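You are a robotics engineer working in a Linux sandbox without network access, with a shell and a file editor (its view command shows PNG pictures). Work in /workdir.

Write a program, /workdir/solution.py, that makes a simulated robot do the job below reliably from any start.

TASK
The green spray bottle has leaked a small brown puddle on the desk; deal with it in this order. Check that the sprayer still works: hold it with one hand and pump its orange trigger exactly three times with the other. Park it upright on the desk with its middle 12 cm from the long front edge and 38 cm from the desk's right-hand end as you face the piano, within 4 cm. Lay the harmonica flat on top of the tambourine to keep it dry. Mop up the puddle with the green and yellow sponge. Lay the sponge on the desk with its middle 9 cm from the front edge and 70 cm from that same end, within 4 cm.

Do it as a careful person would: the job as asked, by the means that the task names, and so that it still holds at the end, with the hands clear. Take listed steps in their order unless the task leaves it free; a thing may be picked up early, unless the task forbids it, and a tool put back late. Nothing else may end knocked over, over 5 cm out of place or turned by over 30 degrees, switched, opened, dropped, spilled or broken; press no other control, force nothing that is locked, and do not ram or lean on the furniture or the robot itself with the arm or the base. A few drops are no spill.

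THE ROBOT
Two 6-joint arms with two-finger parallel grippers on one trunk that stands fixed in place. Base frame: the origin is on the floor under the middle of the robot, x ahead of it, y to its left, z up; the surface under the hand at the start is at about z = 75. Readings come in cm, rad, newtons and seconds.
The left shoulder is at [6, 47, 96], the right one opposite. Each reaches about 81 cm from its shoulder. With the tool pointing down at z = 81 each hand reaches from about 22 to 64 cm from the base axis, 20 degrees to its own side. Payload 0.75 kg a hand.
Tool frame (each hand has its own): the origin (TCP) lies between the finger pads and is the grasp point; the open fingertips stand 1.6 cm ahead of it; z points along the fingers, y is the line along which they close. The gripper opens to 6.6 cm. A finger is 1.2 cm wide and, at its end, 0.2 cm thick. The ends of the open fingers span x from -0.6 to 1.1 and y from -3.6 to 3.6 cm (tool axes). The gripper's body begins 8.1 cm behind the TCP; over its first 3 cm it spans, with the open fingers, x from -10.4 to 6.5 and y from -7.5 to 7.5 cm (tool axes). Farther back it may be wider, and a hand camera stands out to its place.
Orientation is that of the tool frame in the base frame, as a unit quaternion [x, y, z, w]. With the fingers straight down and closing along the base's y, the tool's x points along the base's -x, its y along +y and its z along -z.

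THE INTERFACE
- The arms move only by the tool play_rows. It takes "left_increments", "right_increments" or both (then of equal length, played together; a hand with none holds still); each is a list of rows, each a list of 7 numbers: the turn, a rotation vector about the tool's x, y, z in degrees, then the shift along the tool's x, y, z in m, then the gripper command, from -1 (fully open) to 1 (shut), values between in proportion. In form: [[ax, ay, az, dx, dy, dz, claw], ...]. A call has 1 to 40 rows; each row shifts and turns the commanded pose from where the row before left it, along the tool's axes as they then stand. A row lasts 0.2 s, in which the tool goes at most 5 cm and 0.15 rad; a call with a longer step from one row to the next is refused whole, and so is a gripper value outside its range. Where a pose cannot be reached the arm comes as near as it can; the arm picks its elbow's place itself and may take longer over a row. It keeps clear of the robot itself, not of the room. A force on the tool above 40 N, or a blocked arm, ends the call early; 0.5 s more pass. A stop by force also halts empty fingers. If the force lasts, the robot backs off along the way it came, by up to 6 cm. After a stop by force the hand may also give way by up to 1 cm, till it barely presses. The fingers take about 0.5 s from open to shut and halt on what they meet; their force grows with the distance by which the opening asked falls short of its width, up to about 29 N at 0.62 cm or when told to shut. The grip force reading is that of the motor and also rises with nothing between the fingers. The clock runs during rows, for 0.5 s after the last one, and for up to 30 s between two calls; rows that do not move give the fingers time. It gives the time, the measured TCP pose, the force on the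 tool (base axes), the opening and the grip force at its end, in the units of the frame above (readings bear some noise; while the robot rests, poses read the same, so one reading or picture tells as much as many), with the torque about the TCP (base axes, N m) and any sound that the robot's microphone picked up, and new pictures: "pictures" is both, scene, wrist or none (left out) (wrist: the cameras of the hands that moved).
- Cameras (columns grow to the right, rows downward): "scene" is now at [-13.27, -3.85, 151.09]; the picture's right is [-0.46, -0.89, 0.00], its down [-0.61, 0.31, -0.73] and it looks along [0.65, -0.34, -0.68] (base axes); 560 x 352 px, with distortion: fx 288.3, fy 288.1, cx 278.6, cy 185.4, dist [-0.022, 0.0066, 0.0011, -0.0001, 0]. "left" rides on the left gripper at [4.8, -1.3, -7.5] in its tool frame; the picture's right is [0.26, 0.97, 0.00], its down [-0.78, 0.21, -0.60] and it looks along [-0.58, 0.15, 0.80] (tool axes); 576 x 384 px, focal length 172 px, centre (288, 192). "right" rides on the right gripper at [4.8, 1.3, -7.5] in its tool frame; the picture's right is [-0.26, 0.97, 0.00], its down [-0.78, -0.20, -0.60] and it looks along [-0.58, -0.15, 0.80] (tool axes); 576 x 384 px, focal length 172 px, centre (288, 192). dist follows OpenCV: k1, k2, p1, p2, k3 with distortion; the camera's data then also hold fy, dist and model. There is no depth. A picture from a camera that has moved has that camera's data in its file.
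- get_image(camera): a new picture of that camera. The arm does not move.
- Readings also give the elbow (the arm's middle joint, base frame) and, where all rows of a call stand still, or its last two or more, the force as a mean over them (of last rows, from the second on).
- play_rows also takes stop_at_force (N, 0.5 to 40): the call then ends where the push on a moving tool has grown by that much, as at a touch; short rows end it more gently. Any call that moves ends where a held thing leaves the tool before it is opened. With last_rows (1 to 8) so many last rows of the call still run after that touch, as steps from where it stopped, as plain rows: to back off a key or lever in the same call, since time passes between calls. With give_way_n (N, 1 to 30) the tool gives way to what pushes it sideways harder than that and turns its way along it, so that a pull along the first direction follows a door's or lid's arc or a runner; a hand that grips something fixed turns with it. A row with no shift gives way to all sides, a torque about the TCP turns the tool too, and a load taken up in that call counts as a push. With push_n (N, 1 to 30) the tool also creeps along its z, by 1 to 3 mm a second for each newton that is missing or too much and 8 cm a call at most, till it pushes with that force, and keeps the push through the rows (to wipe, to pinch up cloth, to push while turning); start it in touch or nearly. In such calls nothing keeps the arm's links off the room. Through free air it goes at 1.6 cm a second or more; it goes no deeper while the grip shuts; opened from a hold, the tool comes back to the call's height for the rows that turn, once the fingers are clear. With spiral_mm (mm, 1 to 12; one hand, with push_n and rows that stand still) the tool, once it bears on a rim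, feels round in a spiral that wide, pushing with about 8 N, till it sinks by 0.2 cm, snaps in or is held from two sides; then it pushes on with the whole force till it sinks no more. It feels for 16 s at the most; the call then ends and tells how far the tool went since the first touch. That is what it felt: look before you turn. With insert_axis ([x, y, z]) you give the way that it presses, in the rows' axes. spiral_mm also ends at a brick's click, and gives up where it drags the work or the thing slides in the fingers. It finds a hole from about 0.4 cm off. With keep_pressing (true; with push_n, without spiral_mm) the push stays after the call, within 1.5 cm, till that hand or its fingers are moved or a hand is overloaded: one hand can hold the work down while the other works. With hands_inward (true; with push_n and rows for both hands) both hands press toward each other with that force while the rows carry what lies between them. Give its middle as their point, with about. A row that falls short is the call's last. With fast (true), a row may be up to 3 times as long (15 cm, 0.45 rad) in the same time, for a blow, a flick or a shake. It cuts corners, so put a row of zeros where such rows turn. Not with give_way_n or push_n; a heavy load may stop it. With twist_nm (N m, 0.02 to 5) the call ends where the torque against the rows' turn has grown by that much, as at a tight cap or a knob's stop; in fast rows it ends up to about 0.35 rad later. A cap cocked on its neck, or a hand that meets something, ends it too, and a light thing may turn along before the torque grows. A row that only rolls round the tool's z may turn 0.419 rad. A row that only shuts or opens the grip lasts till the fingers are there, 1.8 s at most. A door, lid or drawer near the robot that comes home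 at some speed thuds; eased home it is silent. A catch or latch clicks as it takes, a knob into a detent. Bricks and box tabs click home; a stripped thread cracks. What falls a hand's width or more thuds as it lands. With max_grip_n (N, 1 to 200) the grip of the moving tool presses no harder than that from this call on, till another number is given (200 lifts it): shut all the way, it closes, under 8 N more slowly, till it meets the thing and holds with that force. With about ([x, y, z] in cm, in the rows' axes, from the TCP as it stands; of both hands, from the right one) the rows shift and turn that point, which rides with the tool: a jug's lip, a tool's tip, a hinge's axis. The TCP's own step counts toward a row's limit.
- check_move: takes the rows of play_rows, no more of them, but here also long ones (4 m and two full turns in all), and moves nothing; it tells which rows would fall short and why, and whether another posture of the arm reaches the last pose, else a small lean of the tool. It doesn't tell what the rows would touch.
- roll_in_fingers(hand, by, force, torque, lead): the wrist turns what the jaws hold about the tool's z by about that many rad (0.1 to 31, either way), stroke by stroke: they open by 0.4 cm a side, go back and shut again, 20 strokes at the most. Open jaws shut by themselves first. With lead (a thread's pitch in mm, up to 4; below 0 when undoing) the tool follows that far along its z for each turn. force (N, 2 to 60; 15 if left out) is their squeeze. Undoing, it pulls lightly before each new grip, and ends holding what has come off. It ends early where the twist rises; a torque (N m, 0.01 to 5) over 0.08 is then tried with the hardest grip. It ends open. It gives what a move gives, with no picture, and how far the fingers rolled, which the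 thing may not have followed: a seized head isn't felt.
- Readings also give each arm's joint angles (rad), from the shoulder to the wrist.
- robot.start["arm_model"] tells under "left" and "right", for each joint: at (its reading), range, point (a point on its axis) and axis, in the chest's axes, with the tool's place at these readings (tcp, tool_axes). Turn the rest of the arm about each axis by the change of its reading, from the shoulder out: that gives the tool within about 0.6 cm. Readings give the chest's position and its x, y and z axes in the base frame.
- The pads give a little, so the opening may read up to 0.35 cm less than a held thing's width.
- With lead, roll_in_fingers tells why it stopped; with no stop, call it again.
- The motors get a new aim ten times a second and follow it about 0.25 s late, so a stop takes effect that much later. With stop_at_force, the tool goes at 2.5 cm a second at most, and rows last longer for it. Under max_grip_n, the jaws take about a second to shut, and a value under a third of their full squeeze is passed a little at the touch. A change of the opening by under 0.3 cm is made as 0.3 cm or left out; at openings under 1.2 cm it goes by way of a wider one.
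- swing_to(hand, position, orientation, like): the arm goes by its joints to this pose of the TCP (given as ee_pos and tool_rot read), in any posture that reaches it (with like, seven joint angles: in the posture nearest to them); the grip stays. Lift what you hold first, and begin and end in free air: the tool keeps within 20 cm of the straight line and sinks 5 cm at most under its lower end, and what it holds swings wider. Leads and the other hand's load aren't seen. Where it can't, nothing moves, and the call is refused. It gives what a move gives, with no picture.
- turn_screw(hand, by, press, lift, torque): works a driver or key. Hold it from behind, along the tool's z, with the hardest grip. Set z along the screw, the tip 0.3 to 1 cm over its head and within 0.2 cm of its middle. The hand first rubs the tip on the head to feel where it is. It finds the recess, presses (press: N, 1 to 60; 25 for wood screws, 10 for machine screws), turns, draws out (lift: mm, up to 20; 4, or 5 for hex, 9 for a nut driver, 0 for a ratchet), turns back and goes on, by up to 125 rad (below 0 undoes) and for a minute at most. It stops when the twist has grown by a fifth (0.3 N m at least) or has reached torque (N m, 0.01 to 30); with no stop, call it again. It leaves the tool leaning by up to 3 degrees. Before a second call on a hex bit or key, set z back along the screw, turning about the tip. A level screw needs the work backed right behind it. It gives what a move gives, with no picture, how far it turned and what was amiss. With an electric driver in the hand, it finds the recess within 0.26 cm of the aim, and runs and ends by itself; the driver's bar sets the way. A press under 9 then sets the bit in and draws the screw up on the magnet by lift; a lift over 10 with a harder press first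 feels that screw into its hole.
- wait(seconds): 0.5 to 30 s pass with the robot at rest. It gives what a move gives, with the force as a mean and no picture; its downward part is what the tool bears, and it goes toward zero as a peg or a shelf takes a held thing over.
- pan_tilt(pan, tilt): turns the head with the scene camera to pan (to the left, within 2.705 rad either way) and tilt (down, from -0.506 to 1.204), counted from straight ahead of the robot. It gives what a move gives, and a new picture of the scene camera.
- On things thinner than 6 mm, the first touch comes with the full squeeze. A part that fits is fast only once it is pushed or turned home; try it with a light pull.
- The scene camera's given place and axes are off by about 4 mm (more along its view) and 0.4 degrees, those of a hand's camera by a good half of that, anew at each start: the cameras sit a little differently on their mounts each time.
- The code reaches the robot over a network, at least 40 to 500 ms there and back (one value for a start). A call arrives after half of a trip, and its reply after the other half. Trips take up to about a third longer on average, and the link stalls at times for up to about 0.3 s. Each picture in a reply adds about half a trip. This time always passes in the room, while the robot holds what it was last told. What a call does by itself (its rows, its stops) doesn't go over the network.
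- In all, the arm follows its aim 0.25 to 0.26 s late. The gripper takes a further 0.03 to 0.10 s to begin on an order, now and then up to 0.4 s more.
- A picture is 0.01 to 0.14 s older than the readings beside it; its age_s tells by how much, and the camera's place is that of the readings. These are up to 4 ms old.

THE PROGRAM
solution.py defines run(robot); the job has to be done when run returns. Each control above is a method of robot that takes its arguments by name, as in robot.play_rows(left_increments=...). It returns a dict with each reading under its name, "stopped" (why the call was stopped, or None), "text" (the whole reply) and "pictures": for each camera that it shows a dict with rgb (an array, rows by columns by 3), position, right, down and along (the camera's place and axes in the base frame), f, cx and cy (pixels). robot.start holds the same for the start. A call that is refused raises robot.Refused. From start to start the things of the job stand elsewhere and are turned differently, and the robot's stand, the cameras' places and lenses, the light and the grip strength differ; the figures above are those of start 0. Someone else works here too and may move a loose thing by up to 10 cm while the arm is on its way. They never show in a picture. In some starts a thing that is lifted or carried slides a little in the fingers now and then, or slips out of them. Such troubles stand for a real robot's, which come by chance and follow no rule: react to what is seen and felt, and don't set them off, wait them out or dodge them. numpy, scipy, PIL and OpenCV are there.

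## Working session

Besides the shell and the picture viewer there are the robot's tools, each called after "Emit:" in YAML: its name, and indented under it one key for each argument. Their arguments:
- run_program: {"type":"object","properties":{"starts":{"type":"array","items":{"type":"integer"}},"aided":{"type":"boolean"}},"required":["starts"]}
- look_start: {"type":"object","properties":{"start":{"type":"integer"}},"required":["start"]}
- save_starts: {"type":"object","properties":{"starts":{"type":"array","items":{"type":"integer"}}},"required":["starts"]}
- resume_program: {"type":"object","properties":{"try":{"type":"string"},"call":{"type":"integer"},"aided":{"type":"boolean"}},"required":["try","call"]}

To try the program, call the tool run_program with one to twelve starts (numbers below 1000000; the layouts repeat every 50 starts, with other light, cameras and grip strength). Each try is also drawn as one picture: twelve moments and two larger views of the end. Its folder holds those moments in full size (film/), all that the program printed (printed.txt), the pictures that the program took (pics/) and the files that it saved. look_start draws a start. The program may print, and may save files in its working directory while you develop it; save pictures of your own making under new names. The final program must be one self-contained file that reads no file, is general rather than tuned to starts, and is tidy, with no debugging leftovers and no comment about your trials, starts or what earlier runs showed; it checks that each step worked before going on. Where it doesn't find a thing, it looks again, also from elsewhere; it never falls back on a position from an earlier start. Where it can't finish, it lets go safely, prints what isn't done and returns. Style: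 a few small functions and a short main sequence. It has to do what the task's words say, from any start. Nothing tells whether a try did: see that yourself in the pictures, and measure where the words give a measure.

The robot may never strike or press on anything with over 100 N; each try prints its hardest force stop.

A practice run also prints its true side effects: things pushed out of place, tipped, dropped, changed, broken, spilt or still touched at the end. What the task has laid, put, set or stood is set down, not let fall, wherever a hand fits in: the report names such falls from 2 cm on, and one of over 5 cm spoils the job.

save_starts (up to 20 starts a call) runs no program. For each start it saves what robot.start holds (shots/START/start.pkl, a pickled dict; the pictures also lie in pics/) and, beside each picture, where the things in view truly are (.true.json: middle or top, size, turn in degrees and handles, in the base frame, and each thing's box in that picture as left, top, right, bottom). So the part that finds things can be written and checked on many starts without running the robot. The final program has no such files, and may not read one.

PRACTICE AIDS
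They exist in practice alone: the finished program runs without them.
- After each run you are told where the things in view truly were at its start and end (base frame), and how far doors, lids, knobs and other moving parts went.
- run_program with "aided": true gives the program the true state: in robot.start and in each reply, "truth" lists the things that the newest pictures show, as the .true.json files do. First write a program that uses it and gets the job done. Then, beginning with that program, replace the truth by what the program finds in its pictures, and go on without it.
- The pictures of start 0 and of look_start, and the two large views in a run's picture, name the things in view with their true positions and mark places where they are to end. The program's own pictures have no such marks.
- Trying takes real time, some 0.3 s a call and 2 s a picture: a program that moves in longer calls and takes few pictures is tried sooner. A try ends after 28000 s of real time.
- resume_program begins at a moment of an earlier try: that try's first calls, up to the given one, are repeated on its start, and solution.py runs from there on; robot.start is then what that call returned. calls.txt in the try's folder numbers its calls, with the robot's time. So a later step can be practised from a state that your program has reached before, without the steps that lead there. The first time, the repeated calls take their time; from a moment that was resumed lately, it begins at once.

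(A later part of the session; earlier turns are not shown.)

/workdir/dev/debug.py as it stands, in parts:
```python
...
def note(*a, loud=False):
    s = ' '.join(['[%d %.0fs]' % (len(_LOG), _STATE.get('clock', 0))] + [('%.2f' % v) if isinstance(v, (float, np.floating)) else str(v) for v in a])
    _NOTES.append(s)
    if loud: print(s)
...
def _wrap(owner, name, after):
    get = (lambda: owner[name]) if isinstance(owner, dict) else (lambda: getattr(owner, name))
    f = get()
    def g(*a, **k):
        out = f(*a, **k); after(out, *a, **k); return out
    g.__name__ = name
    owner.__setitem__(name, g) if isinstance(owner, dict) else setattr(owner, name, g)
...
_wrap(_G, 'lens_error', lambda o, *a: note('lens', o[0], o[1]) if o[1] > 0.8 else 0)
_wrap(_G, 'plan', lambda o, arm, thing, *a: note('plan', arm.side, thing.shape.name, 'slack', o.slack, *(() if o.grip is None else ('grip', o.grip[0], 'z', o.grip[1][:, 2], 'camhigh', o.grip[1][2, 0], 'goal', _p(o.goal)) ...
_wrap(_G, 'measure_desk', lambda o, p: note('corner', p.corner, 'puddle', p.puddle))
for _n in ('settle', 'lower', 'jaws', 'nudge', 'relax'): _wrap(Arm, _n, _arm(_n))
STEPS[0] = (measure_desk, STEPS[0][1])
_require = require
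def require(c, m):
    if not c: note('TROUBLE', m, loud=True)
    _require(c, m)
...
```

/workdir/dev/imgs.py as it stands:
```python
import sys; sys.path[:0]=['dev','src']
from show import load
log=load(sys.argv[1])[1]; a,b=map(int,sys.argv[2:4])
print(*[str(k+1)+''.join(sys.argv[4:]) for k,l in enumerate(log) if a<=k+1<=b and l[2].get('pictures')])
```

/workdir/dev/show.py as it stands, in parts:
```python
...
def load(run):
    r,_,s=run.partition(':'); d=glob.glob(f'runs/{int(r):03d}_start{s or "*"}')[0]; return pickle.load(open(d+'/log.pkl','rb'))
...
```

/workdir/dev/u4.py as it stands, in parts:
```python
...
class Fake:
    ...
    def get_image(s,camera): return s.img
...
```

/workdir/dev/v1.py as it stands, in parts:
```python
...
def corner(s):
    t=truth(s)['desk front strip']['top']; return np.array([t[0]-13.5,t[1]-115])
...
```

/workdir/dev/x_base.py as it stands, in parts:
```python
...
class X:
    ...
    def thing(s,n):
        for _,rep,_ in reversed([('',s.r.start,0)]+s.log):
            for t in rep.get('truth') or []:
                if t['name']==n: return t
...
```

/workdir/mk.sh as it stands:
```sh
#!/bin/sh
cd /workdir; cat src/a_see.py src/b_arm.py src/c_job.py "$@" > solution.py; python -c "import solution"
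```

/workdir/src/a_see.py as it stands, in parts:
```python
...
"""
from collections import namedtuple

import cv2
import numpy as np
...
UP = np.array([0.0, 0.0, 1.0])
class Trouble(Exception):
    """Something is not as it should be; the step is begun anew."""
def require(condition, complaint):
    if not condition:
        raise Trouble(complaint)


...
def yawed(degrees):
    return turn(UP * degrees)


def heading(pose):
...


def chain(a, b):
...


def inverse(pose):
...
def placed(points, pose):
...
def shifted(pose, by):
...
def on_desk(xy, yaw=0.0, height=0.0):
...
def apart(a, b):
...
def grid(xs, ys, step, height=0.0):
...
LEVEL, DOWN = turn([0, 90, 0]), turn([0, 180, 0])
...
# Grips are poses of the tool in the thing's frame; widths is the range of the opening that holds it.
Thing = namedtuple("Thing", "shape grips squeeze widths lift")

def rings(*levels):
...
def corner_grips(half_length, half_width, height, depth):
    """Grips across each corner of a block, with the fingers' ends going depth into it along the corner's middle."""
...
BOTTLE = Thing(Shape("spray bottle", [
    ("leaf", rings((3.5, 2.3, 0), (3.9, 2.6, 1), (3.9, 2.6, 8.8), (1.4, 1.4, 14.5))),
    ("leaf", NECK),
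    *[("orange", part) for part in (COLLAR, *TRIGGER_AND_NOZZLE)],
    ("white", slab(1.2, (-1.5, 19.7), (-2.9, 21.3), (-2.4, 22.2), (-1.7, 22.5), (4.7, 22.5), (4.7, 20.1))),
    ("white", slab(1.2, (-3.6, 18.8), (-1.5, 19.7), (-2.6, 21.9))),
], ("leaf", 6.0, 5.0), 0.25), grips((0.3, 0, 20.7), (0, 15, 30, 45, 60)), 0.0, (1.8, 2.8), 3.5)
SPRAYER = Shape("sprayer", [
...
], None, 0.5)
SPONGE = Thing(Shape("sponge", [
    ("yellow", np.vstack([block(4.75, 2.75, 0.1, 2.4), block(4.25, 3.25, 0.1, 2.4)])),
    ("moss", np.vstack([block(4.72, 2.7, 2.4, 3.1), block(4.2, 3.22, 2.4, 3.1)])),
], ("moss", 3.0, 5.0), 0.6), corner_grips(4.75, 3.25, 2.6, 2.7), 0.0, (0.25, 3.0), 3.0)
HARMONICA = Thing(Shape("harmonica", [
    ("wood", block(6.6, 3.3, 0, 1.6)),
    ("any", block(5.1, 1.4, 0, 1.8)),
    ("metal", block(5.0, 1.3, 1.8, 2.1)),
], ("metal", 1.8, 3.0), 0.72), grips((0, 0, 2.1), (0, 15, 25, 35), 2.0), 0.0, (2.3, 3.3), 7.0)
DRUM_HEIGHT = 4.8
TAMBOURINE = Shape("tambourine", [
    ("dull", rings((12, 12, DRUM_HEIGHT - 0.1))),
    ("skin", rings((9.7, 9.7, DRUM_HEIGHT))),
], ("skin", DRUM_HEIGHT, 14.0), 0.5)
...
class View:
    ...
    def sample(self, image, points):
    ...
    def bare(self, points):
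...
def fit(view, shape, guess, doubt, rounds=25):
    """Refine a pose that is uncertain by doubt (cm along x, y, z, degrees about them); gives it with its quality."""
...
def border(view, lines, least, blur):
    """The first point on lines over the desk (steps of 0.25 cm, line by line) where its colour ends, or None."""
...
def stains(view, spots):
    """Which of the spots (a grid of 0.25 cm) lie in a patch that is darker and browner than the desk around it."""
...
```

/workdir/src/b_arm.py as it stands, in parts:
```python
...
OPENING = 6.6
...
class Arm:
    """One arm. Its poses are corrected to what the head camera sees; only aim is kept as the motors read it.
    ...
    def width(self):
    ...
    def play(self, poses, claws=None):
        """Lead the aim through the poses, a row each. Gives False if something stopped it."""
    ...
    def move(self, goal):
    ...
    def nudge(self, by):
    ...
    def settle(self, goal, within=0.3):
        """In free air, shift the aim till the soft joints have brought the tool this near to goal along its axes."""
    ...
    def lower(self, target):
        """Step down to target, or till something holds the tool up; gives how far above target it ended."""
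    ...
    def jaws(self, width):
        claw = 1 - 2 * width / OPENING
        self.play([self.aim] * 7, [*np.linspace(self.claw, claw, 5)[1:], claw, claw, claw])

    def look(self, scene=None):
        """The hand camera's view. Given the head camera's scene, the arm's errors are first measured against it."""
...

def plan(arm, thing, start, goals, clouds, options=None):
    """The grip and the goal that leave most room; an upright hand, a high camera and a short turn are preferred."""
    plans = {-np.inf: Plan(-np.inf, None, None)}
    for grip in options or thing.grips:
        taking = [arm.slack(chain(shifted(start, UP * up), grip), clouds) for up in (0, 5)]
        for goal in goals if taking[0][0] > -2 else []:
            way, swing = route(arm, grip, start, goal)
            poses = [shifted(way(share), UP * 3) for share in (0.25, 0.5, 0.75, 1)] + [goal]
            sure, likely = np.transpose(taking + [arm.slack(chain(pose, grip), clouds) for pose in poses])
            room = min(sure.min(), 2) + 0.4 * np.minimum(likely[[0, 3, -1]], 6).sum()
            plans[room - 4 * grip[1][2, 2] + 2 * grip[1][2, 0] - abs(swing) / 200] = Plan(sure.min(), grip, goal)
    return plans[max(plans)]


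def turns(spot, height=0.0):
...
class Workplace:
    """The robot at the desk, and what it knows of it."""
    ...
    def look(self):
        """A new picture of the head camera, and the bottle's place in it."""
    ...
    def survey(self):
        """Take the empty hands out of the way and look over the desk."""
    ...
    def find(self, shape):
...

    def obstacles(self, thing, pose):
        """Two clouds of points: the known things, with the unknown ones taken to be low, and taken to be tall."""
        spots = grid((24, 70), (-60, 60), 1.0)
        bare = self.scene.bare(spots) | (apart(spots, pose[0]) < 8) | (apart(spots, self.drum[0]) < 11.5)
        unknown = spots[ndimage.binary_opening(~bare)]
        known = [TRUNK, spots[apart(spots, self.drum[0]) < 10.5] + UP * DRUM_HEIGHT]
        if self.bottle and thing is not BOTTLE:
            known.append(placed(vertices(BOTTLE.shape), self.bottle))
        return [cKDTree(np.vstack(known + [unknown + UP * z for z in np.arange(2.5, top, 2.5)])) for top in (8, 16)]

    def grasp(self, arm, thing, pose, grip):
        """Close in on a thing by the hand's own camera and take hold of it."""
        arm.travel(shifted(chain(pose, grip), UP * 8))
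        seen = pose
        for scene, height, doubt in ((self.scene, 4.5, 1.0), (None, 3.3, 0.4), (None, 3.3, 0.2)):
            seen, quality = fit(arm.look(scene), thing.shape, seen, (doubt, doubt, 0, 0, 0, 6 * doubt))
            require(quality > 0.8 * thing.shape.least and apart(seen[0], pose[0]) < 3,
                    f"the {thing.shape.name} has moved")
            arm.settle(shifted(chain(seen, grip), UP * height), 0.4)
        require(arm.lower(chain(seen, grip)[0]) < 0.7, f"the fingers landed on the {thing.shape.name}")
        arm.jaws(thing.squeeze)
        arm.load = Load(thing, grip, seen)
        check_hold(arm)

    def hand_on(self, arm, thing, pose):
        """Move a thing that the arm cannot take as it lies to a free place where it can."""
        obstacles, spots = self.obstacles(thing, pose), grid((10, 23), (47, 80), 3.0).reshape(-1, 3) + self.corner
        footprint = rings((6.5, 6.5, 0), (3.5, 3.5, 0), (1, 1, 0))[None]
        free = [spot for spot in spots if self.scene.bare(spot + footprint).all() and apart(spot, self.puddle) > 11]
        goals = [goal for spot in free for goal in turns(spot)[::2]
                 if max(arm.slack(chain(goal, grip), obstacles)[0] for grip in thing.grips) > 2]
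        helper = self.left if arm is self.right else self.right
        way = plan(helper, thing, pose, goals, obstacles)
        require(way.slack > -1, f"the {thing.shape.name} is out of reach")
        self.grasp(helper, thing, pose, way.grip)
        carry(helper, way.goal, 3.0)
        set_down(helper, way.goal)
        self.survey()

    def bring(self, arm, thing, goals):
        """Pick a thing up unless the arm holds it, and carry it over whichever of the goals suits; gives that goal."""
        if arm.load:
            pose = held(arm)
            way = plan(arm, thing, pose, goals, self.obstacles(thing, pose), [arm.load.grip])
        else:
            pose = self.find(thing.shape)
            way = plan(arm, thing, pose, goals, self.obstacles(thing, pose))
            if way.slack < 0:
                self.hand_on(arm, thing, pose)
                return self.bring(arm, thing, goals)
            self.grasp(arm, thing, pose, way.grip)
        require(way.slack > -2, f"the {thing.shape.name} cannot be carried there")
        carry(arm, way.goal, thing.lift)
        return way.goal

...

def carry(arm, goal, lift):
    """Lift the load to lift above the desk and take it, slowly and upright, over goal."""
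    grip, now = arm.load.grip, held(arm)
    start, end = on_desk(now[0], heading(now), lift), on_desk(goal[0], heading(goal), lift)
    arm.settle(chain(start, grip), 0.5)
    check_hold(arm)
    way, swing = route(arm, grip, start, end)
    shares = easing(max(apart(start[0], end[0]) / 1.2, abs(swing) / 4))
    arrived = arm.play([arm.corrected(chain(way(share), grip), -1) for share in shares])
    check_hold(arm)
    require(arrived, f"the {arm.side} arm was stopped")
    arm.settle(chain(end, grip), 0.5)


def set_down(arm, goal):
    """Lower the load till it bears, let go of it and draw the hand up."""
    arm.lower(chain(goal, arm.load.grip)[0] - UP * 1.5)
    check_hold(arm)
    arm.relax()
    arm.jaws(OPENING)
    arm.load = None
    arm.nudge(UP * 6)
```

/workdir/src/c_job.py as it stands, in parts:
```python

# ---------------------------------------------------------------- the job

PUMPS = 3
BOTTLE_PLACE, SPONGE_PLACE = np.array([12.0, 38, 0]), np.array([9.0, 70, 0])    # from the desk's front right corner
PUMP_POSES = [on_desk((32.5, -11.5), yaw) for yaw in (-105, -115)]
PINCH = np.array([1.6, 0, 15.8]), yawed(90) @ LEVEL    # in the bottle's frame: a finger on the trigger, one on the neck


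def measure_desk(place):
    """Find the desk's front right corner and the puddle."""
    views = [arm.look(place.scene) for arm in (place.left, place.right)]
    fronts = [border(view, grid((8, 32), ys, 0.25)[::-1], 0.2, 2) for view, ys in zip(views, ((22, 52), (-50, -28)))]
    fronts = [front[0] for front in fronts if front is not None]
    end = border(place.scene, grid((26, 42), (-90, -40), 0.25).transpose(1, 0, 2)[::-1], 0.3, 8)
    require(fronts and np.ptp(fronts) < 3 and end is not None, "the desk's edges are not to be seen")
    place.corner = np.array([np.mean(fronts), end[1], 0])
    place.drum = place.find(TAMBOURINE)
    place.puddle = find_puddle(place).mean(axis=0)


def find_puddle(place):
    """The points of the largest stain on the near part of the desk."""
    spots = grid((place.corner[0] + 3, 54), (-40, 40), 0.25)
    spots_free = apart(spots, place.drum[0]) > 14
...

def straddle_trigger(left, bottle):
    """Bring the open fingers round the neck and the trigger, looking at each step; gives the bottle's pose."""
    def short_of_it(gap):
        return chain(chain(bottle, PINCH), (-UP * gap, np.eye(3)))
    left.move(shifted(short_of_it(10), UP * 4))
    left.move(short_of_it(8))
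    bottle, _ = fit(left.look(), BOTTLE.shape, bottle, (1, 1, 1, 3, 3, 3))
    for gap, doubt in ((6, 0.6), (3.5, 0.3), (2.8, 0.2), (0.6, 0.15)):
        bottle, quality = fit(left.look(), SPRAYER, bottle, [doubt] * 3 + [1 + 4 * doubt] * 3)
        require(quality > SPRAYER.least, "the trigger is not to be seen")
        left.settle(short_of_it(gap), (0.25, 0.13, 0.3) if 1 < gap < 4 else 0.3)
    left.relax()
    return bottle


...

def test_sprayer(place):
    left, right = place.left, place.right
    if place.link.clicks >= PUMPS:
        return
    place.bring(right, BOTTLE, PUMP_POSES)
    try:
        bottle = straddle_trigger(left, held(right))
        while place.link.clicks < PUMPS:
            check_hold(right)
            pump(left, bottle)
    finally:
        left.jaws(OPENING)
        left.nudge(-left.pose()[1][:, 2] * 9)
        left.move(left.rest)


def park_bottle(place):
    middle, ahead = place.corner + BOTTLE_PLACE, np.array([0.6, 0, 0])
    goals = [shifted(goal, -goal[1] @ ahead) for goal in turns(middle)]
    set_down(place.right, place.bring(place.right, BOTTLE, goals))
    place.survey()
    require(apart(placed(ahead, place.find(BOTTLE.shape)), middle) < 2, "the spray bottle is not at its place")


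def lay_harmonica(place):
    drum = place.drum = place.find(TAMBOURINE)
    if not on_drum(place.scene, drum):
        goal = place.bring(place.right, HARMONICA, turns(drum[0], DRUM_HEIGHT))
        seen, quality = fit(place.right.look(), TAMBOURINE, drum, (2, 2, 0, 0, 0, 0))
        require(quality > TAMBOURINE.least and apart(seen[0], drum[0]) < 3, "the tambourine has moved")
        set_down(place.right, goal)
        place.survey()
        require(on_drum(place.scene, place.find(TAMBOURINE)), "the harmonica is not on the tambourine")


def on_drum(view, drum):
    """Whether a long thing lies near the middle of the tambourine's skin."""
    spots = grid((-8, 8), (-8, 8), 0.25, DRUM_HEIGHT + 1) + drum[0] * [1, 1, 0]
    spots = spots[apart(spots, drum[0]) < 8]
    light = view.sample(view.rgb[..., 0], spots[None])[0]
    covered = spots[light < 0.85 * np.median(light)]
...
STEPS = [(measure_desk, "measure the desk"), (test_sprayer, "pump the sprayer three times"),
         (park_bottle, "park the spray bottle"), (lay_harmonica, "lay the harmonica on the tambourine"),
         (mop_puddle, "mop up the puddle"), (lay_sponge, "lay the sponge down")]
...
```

```bash
cd /workdir && python - <<'E'
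import re
s=open('src/a_see.py').read()
s=s.replace('corner_grips(4.75, 3.25, 2.6, 2.7), 0.0, (0.25, 3.0), 3.0)','corner_grips(4.75, 3.25, 2.6, 2.7), (0.15, 3.0), 3.0)')
s=s.replace('0.0, (1.8, 2.8), 3.5)','(1.8, 2.8), 3.5)').replace('0.0, (2.3, 3.3), 7.0)','(2.3, 3.3), 7.0)').replace('"shape grips squeeze widths lift"','"shape grips widths lift"')
s=s.replace('SPONGE = Thing(','# The sponge is as wide as the open hand, so it is taken by a corner.\nSPONGE = Thing(')
open('src/a_see.py','w').write(s)

s=open('src/b_arm.py').read()
s=s.replace('''        self.play([self.aim] * 7, [*np.linspace(self.claw, claw, 5)[1:], claw, claw, claw])
''','''        if not self.play([self.aim] * 7, [*np.linspace(self.claw, claw, 5)[1:], claw, claw, claw]):
            self.play([self.aim] * 4)

    def holds(self):
        return bool(self.load) and self.load.thing.widths[0] < self.width() < self.load.thing.widths[1]
''')
s=s.replace("arm.jaws(thing.squeeze)","arm.jaws(0.0)")
s=s.replace("arm.settle(shifted(chain(seen, grip), UP * height), 0.4)","arm.settle(shifted(chain(seen, grip), UP * height), max(doubt, 0.2))")
s=s.replace('''        free = [spot for spot in spots if self.scene.bare(spot + footprint).all() and apart(spot, self.puddle) > 11]
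''','''        wet = near[stains(self.scene, near)]
        free = [spot for spot in spots if self.scene.bare(spot + footprint).all() and not any(apart(wet, spot) < 6.5)]
''').replace('''        footprint = rings((6.5, 6.5, 0), (3.5, 3.5, 0), (1, 1, 0))[None]
''','''        footprint, near = rings((6.5, 6.5, 0), (3.5, 3.5, 0), (1, 1, 0))[None], self.near()
''')
s=s.replace('''    def obstacles(self''','''    def near(self):
        """A fine grid over the part of the desk that lies before the robot."""
        return grid((self.corner[0] + 3, 54), (-40, 40), 0.25)

    def obstacles(self''')
a=s.index('    def bring(self'); b=s.index('def carry(')
s=s[:a]+'''    def prepare(self, arm, thing, goals):
        """Where a thing is, in the hand or on the desk, and the plan for taking it to one of the goals."""
        pose, options = (held(arm), [arm.load.grip]) if arm.load else (self.find(thing.shape), thing.grips)
        return pose, plan(arm, options, pose, goals, self.obstacles(thing, pose))

    def bring(self, arm, thing, goals):
        """Pick a thing up unless the arm holds it, and carry it over whichever of the goals suits; gives that goal."""
        pose, way = self.prepare(arm, thing, goals)
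        if way.slack < 0 and not arm.load:
            self.hand_on(arm, thing, pose)
            pose, way = self.prepare(arm, thing, goals)
        require(way.slack > -2, f"the {thing.shape.name} cannot be carried there")
        if not arm.load:
            self.grasp(arm, thing, pose, way.grip)
        carry(arm, way.goal, thing.lift)
        return way.goal

    def let_go(self):
        """Put what is still held back where it came from, or else straight down, and open both hands."""
        for arm in (self.left, self.right):
            with suppress(Trouble):
                if arm.holds():
                    carry(arm, arm.load.origin, arm.load.thing.lift)
                    set_down(arm, arm.load.origin)
            if arm.holds():
                arm.lower(chain(on_desk(held(arm)[0], heading(held(arm))), arm.load.grip)[0])
            arm.jaws(OPENING)
            arm.load = None


def held(arm):
    return chain(arm.pose(), inverse(arm.load.grip))


def check_hold(arm):
    require(arm.holds(), f"the {arm.load.thing.shape.name} is not in the hand")


'''+s[b:]
s=s.replace("def plan(arm, thing, start, goals, clouds, options=None):","def plan(arm, options, start, goals, clouds):").replace("for grip in options or thing.grips:","for grip in options:")
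s=s.replace("way = plan(helper, thing, pose, goals, obstacles)","way = plan(helper, thing.grips, pose, goals, obstacles)")
s=s.replace("arm.lower(chain(goal, arm.load.grip)[0] - UP * 1.5)","arm.lower(chain(goal, arm.load.grip)[0] - UP * 0.8)")
open('src/b_arm.py','w').write(s)
s=open('src/a_see.py').read()
s=s.replace("from collections import namedtuple\n","from collections import namedtuple\nfrom contextlib import suppress\n")
open('src/a_see.py','w').write(s)

s=open('src/c_job.py').read()
pump=s[s.index('def straddle_trigger'):s.index('def test_sprayer')]
s='''

# ---------------------------------------------------------------- the job

PUMPS, TRIES = 3, 6
BOTTLE_PLACE, SPONGE_PLACE = np.array([12.0, 38, 0]), np.array([9.0, 70, 0])    # from the desk's front right corner
BOTTLE_MIDDLE = np.array([0.6, 0, 0])
PUMP_POSES = [on_desk((32.5, -11.5), yaw) for yaw in (-105, -115)]
PINCH = np.array([1.6, 0, 15.8]), yawed(90) @ LEVEL    # in the bottle's frame: fingers at the trigger and the neck


def measure_desk(place):
    """Find the tambourine and the desk's front right corner."""
    place.drum = place.find(TAMBOURINE)
    views = [arm.look(place.scene) for arm in (place.left, place.right)]
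    fronts = [border(view, grid((8, 32), ys, 0.25)[::-1], 0.2, 2) for view, ys in zip(views, ((22, 52), (-50, -28)))]
    fronts = [front[0] for front in fronts if front is not None]
    end = border(place.scene, grid((26, 42), (-90, -40), 0.25).transpose(1, 0, 2)[::-1], 0.3, 8)
    require(fronts and np.ptp(fronts) < 3 and end is not None, "the desk's edges are not to be seen")
    place.corner = np.array([np.mean(fronts), end[1], 0])


'''+pump+'''def test_sprayer(place):
    left, right = place.left, place.right
    place.bring(right, BOTTLE, PUMP_POSES)
    try:
        bottle = straddle_trigger(left, held(right))
        while place.link.clicks < PUMPS:
            check_hold(right)
            pump(left, bottle)
    finally:
        left.jaws(OPENING)
        left.nudge(-left.pose()[1][:, 2] * 9)
        left.move(left.rest)


def park_bottle(place):
    goals = [shifted(goal, -goal[1] @ BOTTLE_MIDDLE) for goal in turns(place.corner + BOTTLE_PLACE)]
    set_down(place.right, place.bring(place.right, BOTTLE, goals))


def bottle_parked(place):
    return not place.right.load and apart(placed(BOTTLE_MIDDLE, place.find(BOTTLE.shape)),
                                          place.corner + BOTTLE_PLACE) < 2


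def lay_harmonica(place):
    goal = place.bring(place.right, HARMONICA, turns(place.drum[0], DRUM_HEIGHT))
    seen, quality = fit(place.right.look(), TAMBOURINE, place.drum, (2, 2, 0, 0, 0, 0))
    require(quality > 0.3 and apart(seen[0], goal[0]) < 3, "the tambourine has moved")
    set_down(place.right, goal)


def harmonica_laid(place):
    """Whether a long thing lies near the middle of the tambourine's skin."""
    place.drum = place.find(TAMBOURINE)
    spots = grid((-8, 8), (-8, 8), 0.25, DRUM_HEIGHT + 1) + place.drum[0] * [1, 1, 0]
    spots = spots[apart(spots, place.drum[0]) < 8]
    light = place.scene.sample(place.scene.rgb[..., 0], spots[None])[0]
    covered = spots[light < 0.85 * np.median(light)]
    return 15 < len(covered) * 0.25 ** 2 < 70 and apart(covered.mean(axis=0), place.drum[0]) < 3.5


def find_puddle(place):
    """Which points of the near grid make up the largest stain."""
    spots = place.near()
    for view in place.views():
        labels, _ = ndimage.label(stains(view, spots) & (apart(spots, place.drum[0]) > 14))
        areas = np.bincount(labels.ravel(), minlength=2)[1:] * 0.25 ** 2
        if areas.max() > 18:
            return labels == 1 + areas.argmax()
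    raise Trouble("the puddle is not to be seen")


def mop_puddle(place):
    """Rub the sponge round and round on the puddle, first barely touching, then take it aside to have a look."""
    left = place.left
    if place.puddle is None:
        place.puddle = find_puddle(place)
    over = place.bring(left, SPONGE, turns(place.near()[place.puddle].mean(axis=0)))
    touching = chain(over, left.load.grip)
    left.lower(touching[0])
    for radius, depth in ((2.0, 0.1), (3.0, 0.3)):
        for angle in range(0, 360, 45):
            left.settle(shifted(touching, yawed(angle) @ [radius, 0, -depth]), 0.4)
            check_hold(left)
    carry(left, shifted(over, np.array([0, 20, 0])), SPONGE.lift)
    place.look()


def puddle_gone(place):
    if place.puddle is None:
        return False
    for view in place.views():
        if view.bare(place.near())[place.puddle].mean() > 0.9:
            return stains(view, place.near())[place.puddle].mean() < 0.04
    return False


def lay_sponge(place):
    set_down(place.left, place.bring(place.left, SPONGE, turns(place.corner + SPONGE_PLACE)))


def sponge_laid(place):
    return not place.left.load and apart(place.find(SPONGE.shape)[0], place.corner + SPONGE_PLACE) < 2


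Step = namedtuple("Step", "words act done")
MEASURE = Step("measure the desk", measure_desk, lambda place: place.corner is not None)
PUMP = Step("pump the sprayer three times", test_sprayer, lambda place: place.link.clicks >= PUMPS)
PARK = Step("park the spray bottle", park_bottle, bottle_parked)
RESCUE = Step("lay the harmonica on the tambourine", lay_harmonica, harmonica_laid)
MOP = Step("mop up the puddle", mop_puddle, puddle_gone)
LAY = Step("lay the sponge down", lay_sponge, sponge_laid)


def attempt(place, step):
    """Act till the step is seen to be done; after trouble, let go and look again. Gives whether it was done."""
    for tries in range(TRIES + 1):
        try:
            if not (place.left.load or place.right.load):
                place.survey()
            if step.done(place):
                return True
            require(tries < TRIES, "it has been tried often enough")
            step.act(place)
        except Trouble as trouble:
            print(f"Trying to {step.words}: {trouble}.")
            place.let_go()
    return False


def run(robot):
    place = Workplace(robot)
    job, review = [MEASURE, PUMP, PARK, RESCUE, MOP, LAY], [PARK, RESCUE]
    for steps in (job, review):
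        for number, step in enumerate(steps):
            if not attempt(place, step):
                print("Not done:", "; ".join(undone.words for undone in steps[number:]))
                return
    print("All done.")
'''
open('src/c_job.py','w').write(s)

s=open('dev/debug.py').read()
s=s.replace("lambda o, arm, thing, *a: note('plan', arm.side, thing.shape.name,","lambda o, arm, *a: note('plan', arm.side,")
s=s.replace("note('corner', p.corner, 'puddle', p.puddle))","note('corner', p.corner))").replace("STEPS[0] = (measure_desk, STEPS[0][1])","MEASURE = MEASURE._replace(act=measure_desk)")
s=s.replace("if not c: note('TROUBLE', m, loud=True)","if not c: note('TROUBLE', m); print('[%d]' % len(_LOG), end=' ')")
s=s.replace("_require = require","""_wrap(_G, 'stains', lambda o, v, s: note('stains', o.sum() / 16))
_require = require""")
open('dev/debug.py','w').write(s)
E
./mk.sh dev/debug.py && awk 'length>120' src/*.py
```

```text
(no output)
```

Emit:
run_program:
  starts: [1,2,3]

```text
start 1: the program ran to its end; ended at 585 s after 230 calls; force stops 0; side effects: sponge is still touched; sponge was let fall 3 cm into its place; picture: runs/019_start1/film.png
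truly, at the start (base frame, cm): plant mister middle [27.9, -2.2, 86.2], turned 8.0 degrees; plant mister trigger middle [24.8, -2.6, 93.0], turned to -0.0 degrees (shut 0.0, open 20.0); desk front strip top [36.5, 55.0, 75.0], turned -90.0 degrees; harmonica middle [46.6, -2.2, 76.0], turned 96.0 degrees; tambourine middle [60.5, -9.0, 77.4], turned -90.0 degrees; sponge middle [26.4, 19.8, 76.6]; wireless headphones middle [61.0, 17.0, 78.7], turned -90.0 degrees; water jug middle [58.0, -32.0, 82.2], turned 110.0 degrees
truly, at the end (base frame, cm): plant mister middle [33.8, -23.4, 86.2], turned 60.0 degrees; plant mister trigger middle [32.3, -26.1, 93.0], turned to -0.0 degrees (shut 0.0, open 20.0); desk front strip top [36.5, 55.0, 75.0], turned -90.0 degrees; harmonica middle [60.9, -8.7, 80.9], turned 45.0 degrees; tambourine middle [60.5, -9.0, 77.4], turned -90.0 degrees; sponge middle [20.9, 18.9, 77.5]; lid middle [52.2, -55.8, 96.0], turned -90.0 degrees; water bottle middle [52.2, -55.8, 85.6], turned -90.0 degrees; water jug middle [58.0, -32.0, 82.2], turned 110.0 degrees; wireless headphones middle [61.0, 17.0, 78.7], turned -90.0 degrees; mug middle [61.0, 52.0, 79.7], turned -60.0 degrees
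truly, parts that move: plant mister trigger turns from 0 (shut) to 20 (open) degrees: -0 at the start, -0 to 20 on the way, -0 at the end; b six piano key turns from 0 (shut) to 2 (open) degrees: -0 at the start, -0 to -0 on the way, -0 at the end; c seven piano key turns from 0 (shut) to 2 (open) degrees: -0 at the start, -0 to -0 on the way, -0 at the end; a six piano key turns from 0 (shut) to 2 (open) degrees: -0 at the start, -0 to -0 on the way, -0 at the end; a sharp six piano key turns from 0 (shut) to 2 (open) degrees: -0 at the start, -0 to -0 on the way, -0 at the end
[168] Trying to mop up the puddle: the sponge is not in the hand.
Trying to mop up the puddle: the sponge is not to be seen.
Trying to mop up the puddle: the sponge is not to be seen.
Trying to mop up the puddle: the sponge is not to be seen.
Trying to mop up the puddle: the sponge is not to be seen.
Trying to mop up the puddle: the sponge is not to be seen.
[228] Trying to mop up the puddle: it has been tried often enough.
Not done: mop up the puddle; lay the sponge down

start 2: the program ran to its end; ended at 370 s after 127 calls; force stops 0; side effects: none; picture: runs/019_start2/film.png
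truly, at the start (base frame, cm): plant mister middle [22.5, -5.4, 86.2], turned -10.0 degrees; plant mister trigger middle [19.4, -4.9, 93.0], turned to -0.0 degrees (shut 0.0, open 20.0); desk front strip top [31.5, 55.0, 75.0], turned -90.0 degrees; harmonica middle [42.0, 5.0, 76.0], turned -90.0 degrees; tambourine middle [55.5, -9.7, 77.4], turned -87.0 degrees; sponge middle [31.6, 25.8, 76.6]; water jug middle [53.0, -32.0, 82.2], turned 110.0 degrees; wireless headphones middle [56.0, 17.0, 78.7], turned -90.0 degrees; yellow memory stick middle [60.5, 30.0, 75.4], turned -90.0 degrees
truly, at the end (base frame, cm): plant mister middle [29.5, -24.2, 86.2], turned 60.0 degrees; plant mister trigger middle [27.9, -26.9, 93.0], turned to -0.0 degrees (shut 0.0, open 20.0); desk front strip top [31.5, 55.0, 75.0], turned -90.0 degrees; harmonica middle [42.0, 5.0, 76.0], turned -90.0 degrees; tambourine middle [55.5, -9.7, 77.4], turned -87.0 degrees; sponge middle [31.6, 25.8, 76.6]; lid middle [47.2, -55.8, 96.0], turned -90.0 degrees; water bottle middle [47.2, -55.8, 85.6], turned -90.0 degrees; water jug middle [53.0, -32.0, 82.2], turned 110.0 degrees; mug middle [56.0, 52.0, 79.7], turned -60.0 degrees; wireless headphones middle [56.0, 17.0, 78.7], turned -90.0 degrees; blue memory stick middle [60.5, 34.0, 75.4], turned -90.0 degrees; yellow memory stick middle [60.5, 30.0, 75.4], turned -90.0 degrees
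truly, parts that move: plant mister trigger turns from 0 (shut) to 20 (open) degrees: -0 at the start, -0 to 20 on the way, -0 at the end; c seven piano key turns from 0 (shut) to 2 (open) degrees: -0 at the start, -0 to -0 on the way, -0 at the end; b six piano key turns from 0 (shut) to 2 (open) degrees: -0 at the start, -0 to -0 on the way, -0 at the end; a six piano key turns from 0 (shut) to 2 (open) degrees: -0 at the start, -0 to -0 on the way, -0 at the end
[85] Trying to lay the harmonica on the tambourine: the harmonica has moved.
[92] Trying to lay the harmonica on the tambourine: the harmonica has moved.
[99] Trying to lay the harmonica on the tambourine: the harmonica has moved.
[106] Trying to lay the harmonica on the tambourine: the harmonica has moved.
[113] Trying to lay the harmonica on the tambourine: the harmonica has moved.
[120] Trying to lay the harmonica on the tambourine: the harmonica has moved.
[125] Trying to lay the harmonica on the tambourine: it has been tried often enough.
Not done: lay the harmonica on the tambourine; mop up the puddle; lay the sponge down

start 3: the program ran to its end; ended at 436 s after 183 calls; force stops 0; side effects: none; picture: runs/019_start3/film.png
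truly, at the start (base frame, cm): plant mister middle [44.2, -8.6, 86.2], turned 115.0 degrees; plant mister trigger middle [45.5, -11.4, 93.0], turned to -0.0 degrees (shut 0.0, open 20.0); desk front strip top [36.5, 55.0, 75.0], turned -90.0 degrees; harmonica middle [47.7, 9.9, 76.0], turned -98.0 degrees; tambourine middle [62.4, -6.2, 77.4], turned 0.0 degrees; sponge middle [28.3, 13.6, 76.6]; water jug middle [58.0, -32.0, 82.2], turned 110.0 degrees; wireless headphones middle [61.0, 17.0, 78.7], turned -90.0 degrees
truly, at the end (base frame, cm): plant mister middle [34.3, -22.7, 86.2], turned 75.0 degrees; plant mister trigger middle [33.4, -25.7, 93.0], turned to -0.0 degrees (shut 0.0, open 20.0); desk front strip top [36.5, 55.0, 75.0], turned -90.0 degrees; harmonica middle [38.6, -6.4, 76.0], turned -91.0 degrees; tambourine middle [62.4, -6.2, 77.4], turned 0.0 degrees; sponge middle [28.3, 13.6, 76.6]; lid middle [52.2, -55.8, 96.0], turned -90.0 degrees; water bottle middle [52.2, -55.8, 85.6], turned -90.0 degrees; water jug middle [58.0, -32.0, 82.2], turned 110.0 degrees; mug middle [61.0, 52.0, 79.7], turned -60.0 degrees; wireless headphones middle [61.6, 17.2, 78.7], turned -86.0 degrees
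truly, parts that move: plant mister trigger turns from 0 (shut) to 20 (open) degrees: -0 at the start, -0 to 20 on the way, -0 at the end; b six piano key turns from 0 (shut) to 2 (open) degrees: -0 at the start, -0 to -0 on the way, -0 at the end; c seven piano key turns from 0 (shut) to 2 (open) degrees: -0 at the start, -0 to -0 on the way, -0 at the end; a six piano key turns from 0 (shut) to 2 (open) degrees: -0 at the start, -0 to -0 on the way, -0 at the end; g six piano key turns from 0 (shut) to 2 (open) degrees: -0 at the start, -0 to -0 on the way, -0 at the end
[52] Trying to pump the sprayer three times: the sprayer did not click.
[163] Trying to lay the harmonica on the tambourine: the harmonica cannot be carried there.
[166] Trying to lay the harmonica on the tambourine: the harmonica is out of reach.
[169] Trying to lay the harmonica on the tambourine: the harmonica is out of reach.
[172] Trying to lay the harmonica on the tambourine: the harmonica is out of reach.
[175] Trying to lay the harmonica on the tambourine: the harmonica is out of reach.
[178] Trying to lay the harmonica on the tambourine: the harmonica is out of reach.
[181] Trying to lay the harmonica on the tambourine: it has been tried often enough.
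Not done: lay the harmonica on the tambourine; mop up the puddle; lay the sponge down
```

```bash
cd /workdir && sed -n '/fit .* sponge/,/TROUBLE/p' runs/019_start1/notes.txt | cut -c1-140 | grep -v -E 'lens|reg' | awk '!/settle/ || NR<12 || NR>18' | head -34; python dev/show.py r19:1 $(python dev/imgs.py 19:1 112 176 | tr ' ' '\n' | tail -n 6)
```

```text
[154 318s] fit 154 sponge [26.69 20.13 75.  ] [-68.   0.   0.] q 0.83
[154 318s] plan left slack 7.10 grip [3.88 2.38 2.6 ] z [-0.18 -0.18 -0.97] camhigh 0.26 goal [39.14  5.34 75.  ] [30.  0.  0.]
[156 331s] fit 156 sponge [26.24 20.23 75.  ] [-68.   0.   0.] q 1.00
[157 333s]   settle l [30.05 17.08 82.17] miss [-0.16  0.42 -0.07] lag [ 0.4 -0.3  0.7] F [ 3. -3.  6.] w 6.58 0.00
[158 333s] fit 158 sponge [26.27 20.33 75.  ] [-68.   0.   0.] q 1.00
[159 335s]   settle l [29.82 17.38 80.89] miss [0.12 0.24 0.01] lag [ 0.3 -0.5  0.7] F [ 1. -3.  6.] w 6.58 0.10
[160 335s] fit 160 sponge [26.26 20.34 75.  ] [-68.   0.   0.] q 1.00
[162 337s]   settle l [29.93 17.71 80.7 ] miss [-0.01 -0.09  0.2 ] lag [ 0.3 -0.4  0.3] F [-3.  2.  1.] w 6.58 0.00
[167 341s]   lower l [29.92 17.58 77.3 ] -> -0.3 lag [ 0.4 -0.5  0.6] F [ 4. -3. 10.] w 6.57 0.00
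[168 344s]   jaws l [29.74 17.25 77.28] -> None lag [ 0.2 -0.8  0.6] F [-0. -4.  6.] w 0.00 23.90
[168 344s] TROUBLE the sponge is not in the hand
[173 360s] fit 173 sponge [ 17.04 -56.29  75.  ] [-92.   0.   0.] q -0.01
[174 360s] fit 174 sponge [66.69  5.68 75.  ] [-59.   0.   0.] q 0.02
[177 379s] fit 176 sponge [13.99 38.45 75.  ] [0. 0. 0.] q 0.00
[178 379s] fit 178 sponge [ 16.63 -23.7   75.  ] [-49.   0.   0.] q -0.03
[181 397s] fit 180 sponge [11.58  8.12 75.  ] [16.  0.  0.] q 0.12
[182 400s]   jaws l [ 33.1   36.17 107.8 ] -> None lag [ 0.1  0.2 -0.2] F [ 5. -3.  1.] w 6.60 0.10
[183 402s]   jaws r [ 32.97 -40.12 107.68] -> None lag [-0.  -0.1 -0.3] F [10.  4.  4.] w 6.60 0.10
[184 403s] fit 184 spray bottle [ 34.16 -22.52  75.  ] [-115.    0.    0.] q 0.52
[184 403s] stains 67.06
[184 403s] fit 184 sponge [ 17.02 -56.16  75.  ] [-92.   0.   0.] q -0.01
[185 403s] fit 185 sponge [68.78  1.81 75.  ] [-68.   0.   0.] q 0.00
[188 423s] fit 187 sponge [13.99 37.45 75.  ] [0. 0. 0.] q 0.00
[189 423s] fit 189 sponge [ 12.  -50.3  75. ] [-20.   0.   0.] q 0.01
[192 440s] fit 191 sponge [60.97 39.99 75.  ] [33.  0.  0.] q 0.02
[193 444s]   jaws l [ 33.14  36.03 107.7 ] -> None lag [ 0.1  0.  -0.3] F [ 4. -2.  1.] w 6.60 0.10
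[194 446s]   jaws r [ 33.02 -40.06 107.85] -> None lag [ 0.  -0.1 -0.1] F [9. 2. 4.] w 6.60 0.10
[195 447s] fit 195 spray bottle [ 34.16 -22.53  75.  ] [-116.    0.    0.] q 0.52
[195 447s] stains 67.06
[195 447s] fit 195 sponge [ 17.13 -56.4   75.  ] [-89.   0.   0.] q -0.01
[196 447s] fit 196 sponge [66.45  5.07 75.  ] [-52.   0.   0.] q 0.01
[199 466s] fit 198 sponge [13.99 37.95 75.  ] [0. 0. 0.] q 0.00
[200 466s] fit 200 sponge [ 17.8 -24.2  75. ] [106.   0.   0.] q -0.02
[203 485s] fit 202 sponge [11.66  9.36 75.  ] [133.   0.   0.] q 0.03
```

View /workdir/tmp/a.png

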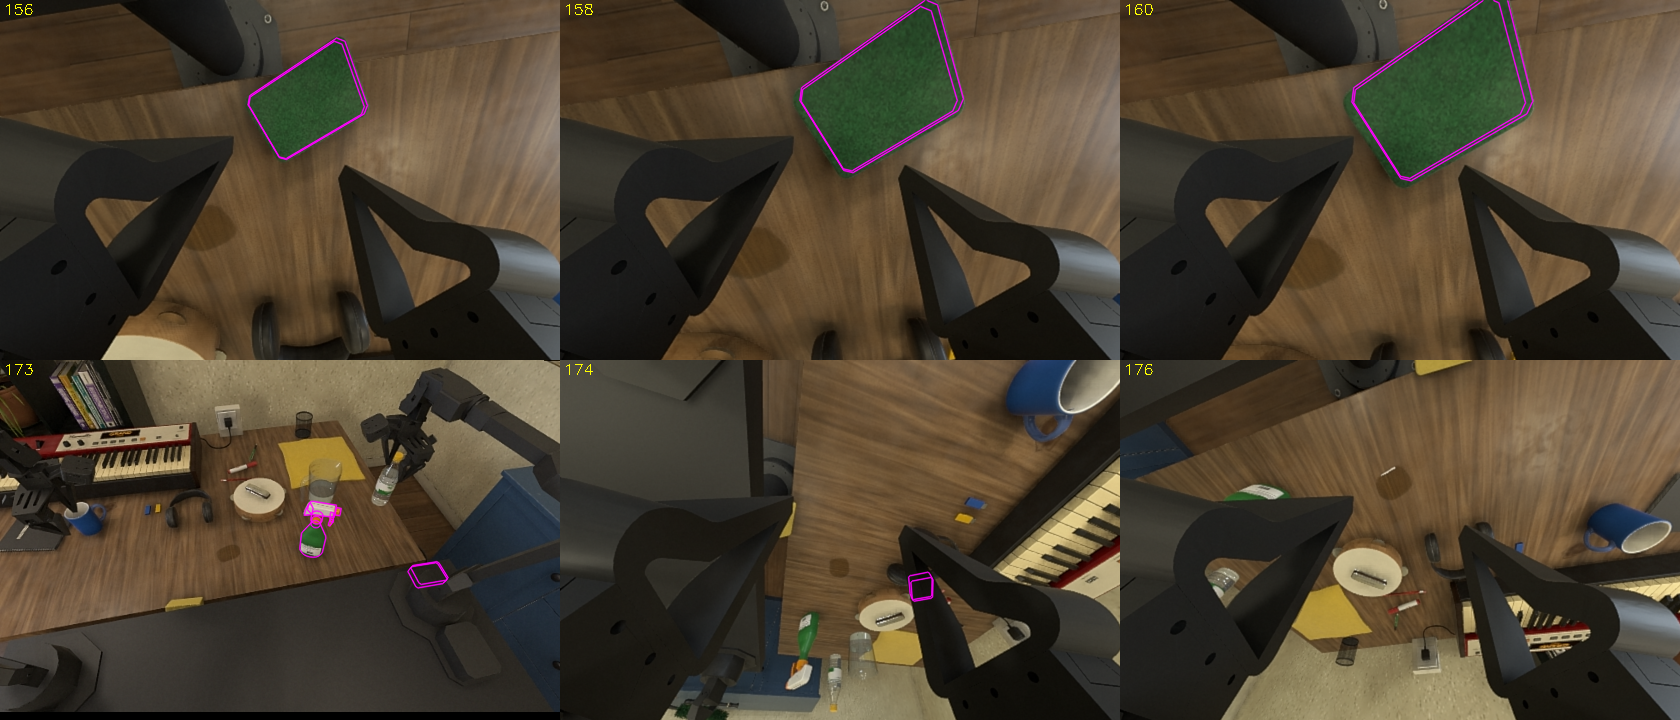

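```bash
cd /workdir && grep -E '^\[15[4-9] |^\[160' runs/019_start1/notes.txt | grep -E 'reg|lens'; cat > dev/x.py <<'E'
RESUME = ('019_start1', 167)
def _pic(arm, tag):
    r = arm.link.robot.get_image(camera=arm.side)
    t = [x for x in r.get('truth', []) if 'sponge' in str(x)][:1]
    print(len(_LOG), tag, arm.pose()[0].round(1), [(x['centre'], x['top_z']) for x in t], 'w', arm.width(), arm.link.readings['left_gripper_force'], 'Fz', arm.link.readings['left_contact_force'][2])
_jaws = Arm.jaws
def jaws(arm, width):
    if len(_LOG) < 167: return _jaws(arm, width)
    _pic(arm, 'down')
    for w in (5, 4, 3, 2, 0):
        _jaws(arm, w); _pic(arm, w)
    raise SystemExit
Arm.jaws = jaws
E
./mk.sh dev/debug.py dev/x.py
```

```text
[156 331s] lens [-0.12 -0.11 -0.13] 0.89
[156 331s] reg [-0.2  -0.22  0.49] [ 0.2   1.83 -0.04] 0.83
[158 333s] lens [-0.12 -0.09 -0.14] 0.81
```

Emit:
resume_program:
  try: "019_start1"
  call: 167
  aided: true

```text
start 1: the program ran to its end; ended at 383 s after 11 calls; force stops 0; side effects: sponge is still touched; picture: runs/020_start1/film.png
truly, at the start (base frame, cm): plant mister middle [27.9, -2.2, 86.2], turned 8.0 degrees; plant mister trigger middle [24.8, -2.6, 93.0], turned to -0.0 degrees (shut 0.0, open 20.0); desk front strip top [36.5, 55.0, 75.0], turned -90.0 degrees; harmonica middle [46.6, -2.2, 76.0], turned 96.0 degrees; tambourine middle [60.5, -9.0, 77.4], turned -90.0 degrees; sponge middle [26.4, 19.8, 76.6]; wireless headphones middle [61.0, 17.0, 78.7], turned -90.0 degrees; water jug middle [58.0, -32.0, 82.2], turned 110.0 degrees
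truly, at the end (base frame, cm): plant mister middle [33.8, -23.4, 86.2], turned 60.0 degrees; plant mister trigger middle [32.3, -26.1, 93.0], turned to -0.0 degrees (shut 0.0, open 20.0); desk front strip top [36.5, 55.0, 75.0], turned -90.0 degrees; harmonica middle [60.9, -8.7, 80.9], turned 45.0 degrees; tambourine middle [60.5, -9.0, 77.4], turned -90.0 degrees; sponge middle [22.2, 17.9, 78.8]; lid middle [52.2, -55.8, 96.0], turned -90.0 degrees; wireless headphones middle [61.0, 17.0, 78.7], turned -90.0 degrees; water bottle middle [52.2, -55.8, 85.6], turned -90.0 degrees; water jug middle [58.0, -32.0, 82.2], turned 110.0 degrees; yellow memory stick middle [65.5, 30.0, 75.4], turned -90.0 degrees; blue memory stick middle [65.5, 34.0, 75.4], turned -90.0 degrees
truly, parts that move: plant mister trigger turns from 0 (shut) to 20 (open) degrees: -0 at the start, -0 to 20 on the way, -0 at the end; b six piano key turns from 0 (shut) to 2 (open) degrees: -0 at the start, -0 to -0 on the way, -0 at the end; c seven piano key turns from 0 (shut) to 2 (open) degrees: -0 at the start, -0 to -0 on the way, -0 at the end; a six piano key turns from 0 (shut) to 2 (open) degrees: -0 at the start, -0 to -0 on the way, -0 at the end; a sharp six piano key turns from 0 (shut) to 2 (open) degrees: -0 at the start, -0 to -0 on the way, -0 at the end
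168 down [29.9 17.6 77.3] [([22.2, 17.9, 78.8], 82.7)] w 6.57 0.0 Fz 10.5
170 5 [29.7 17.3 77.3] [([22.2, 17.9, 78.8], 82.7)] w 5.08 2.0 Fz 5.8
172 4 [29.7 17.2 77.3] [([22.2, 17.9, 78.8], 82.7)] w 4.02 1.6 Fz 5.1
174 3 [29.7 17.2 77.3] [([22.2, 17.9, 78.8], 82.7)] w 3.09 3.0 Fz 6.8
176 2 [29.7 17.2 77.3] [([22.2, 17.9, 78.8], 82.7)] w 2.12 2.4 Fz 7.4
178 0 [29.7 17.2 77.3] [([22.2, 17.9, 78.8], 82.7)] w 0.0 25.7 Fz 6.9
```

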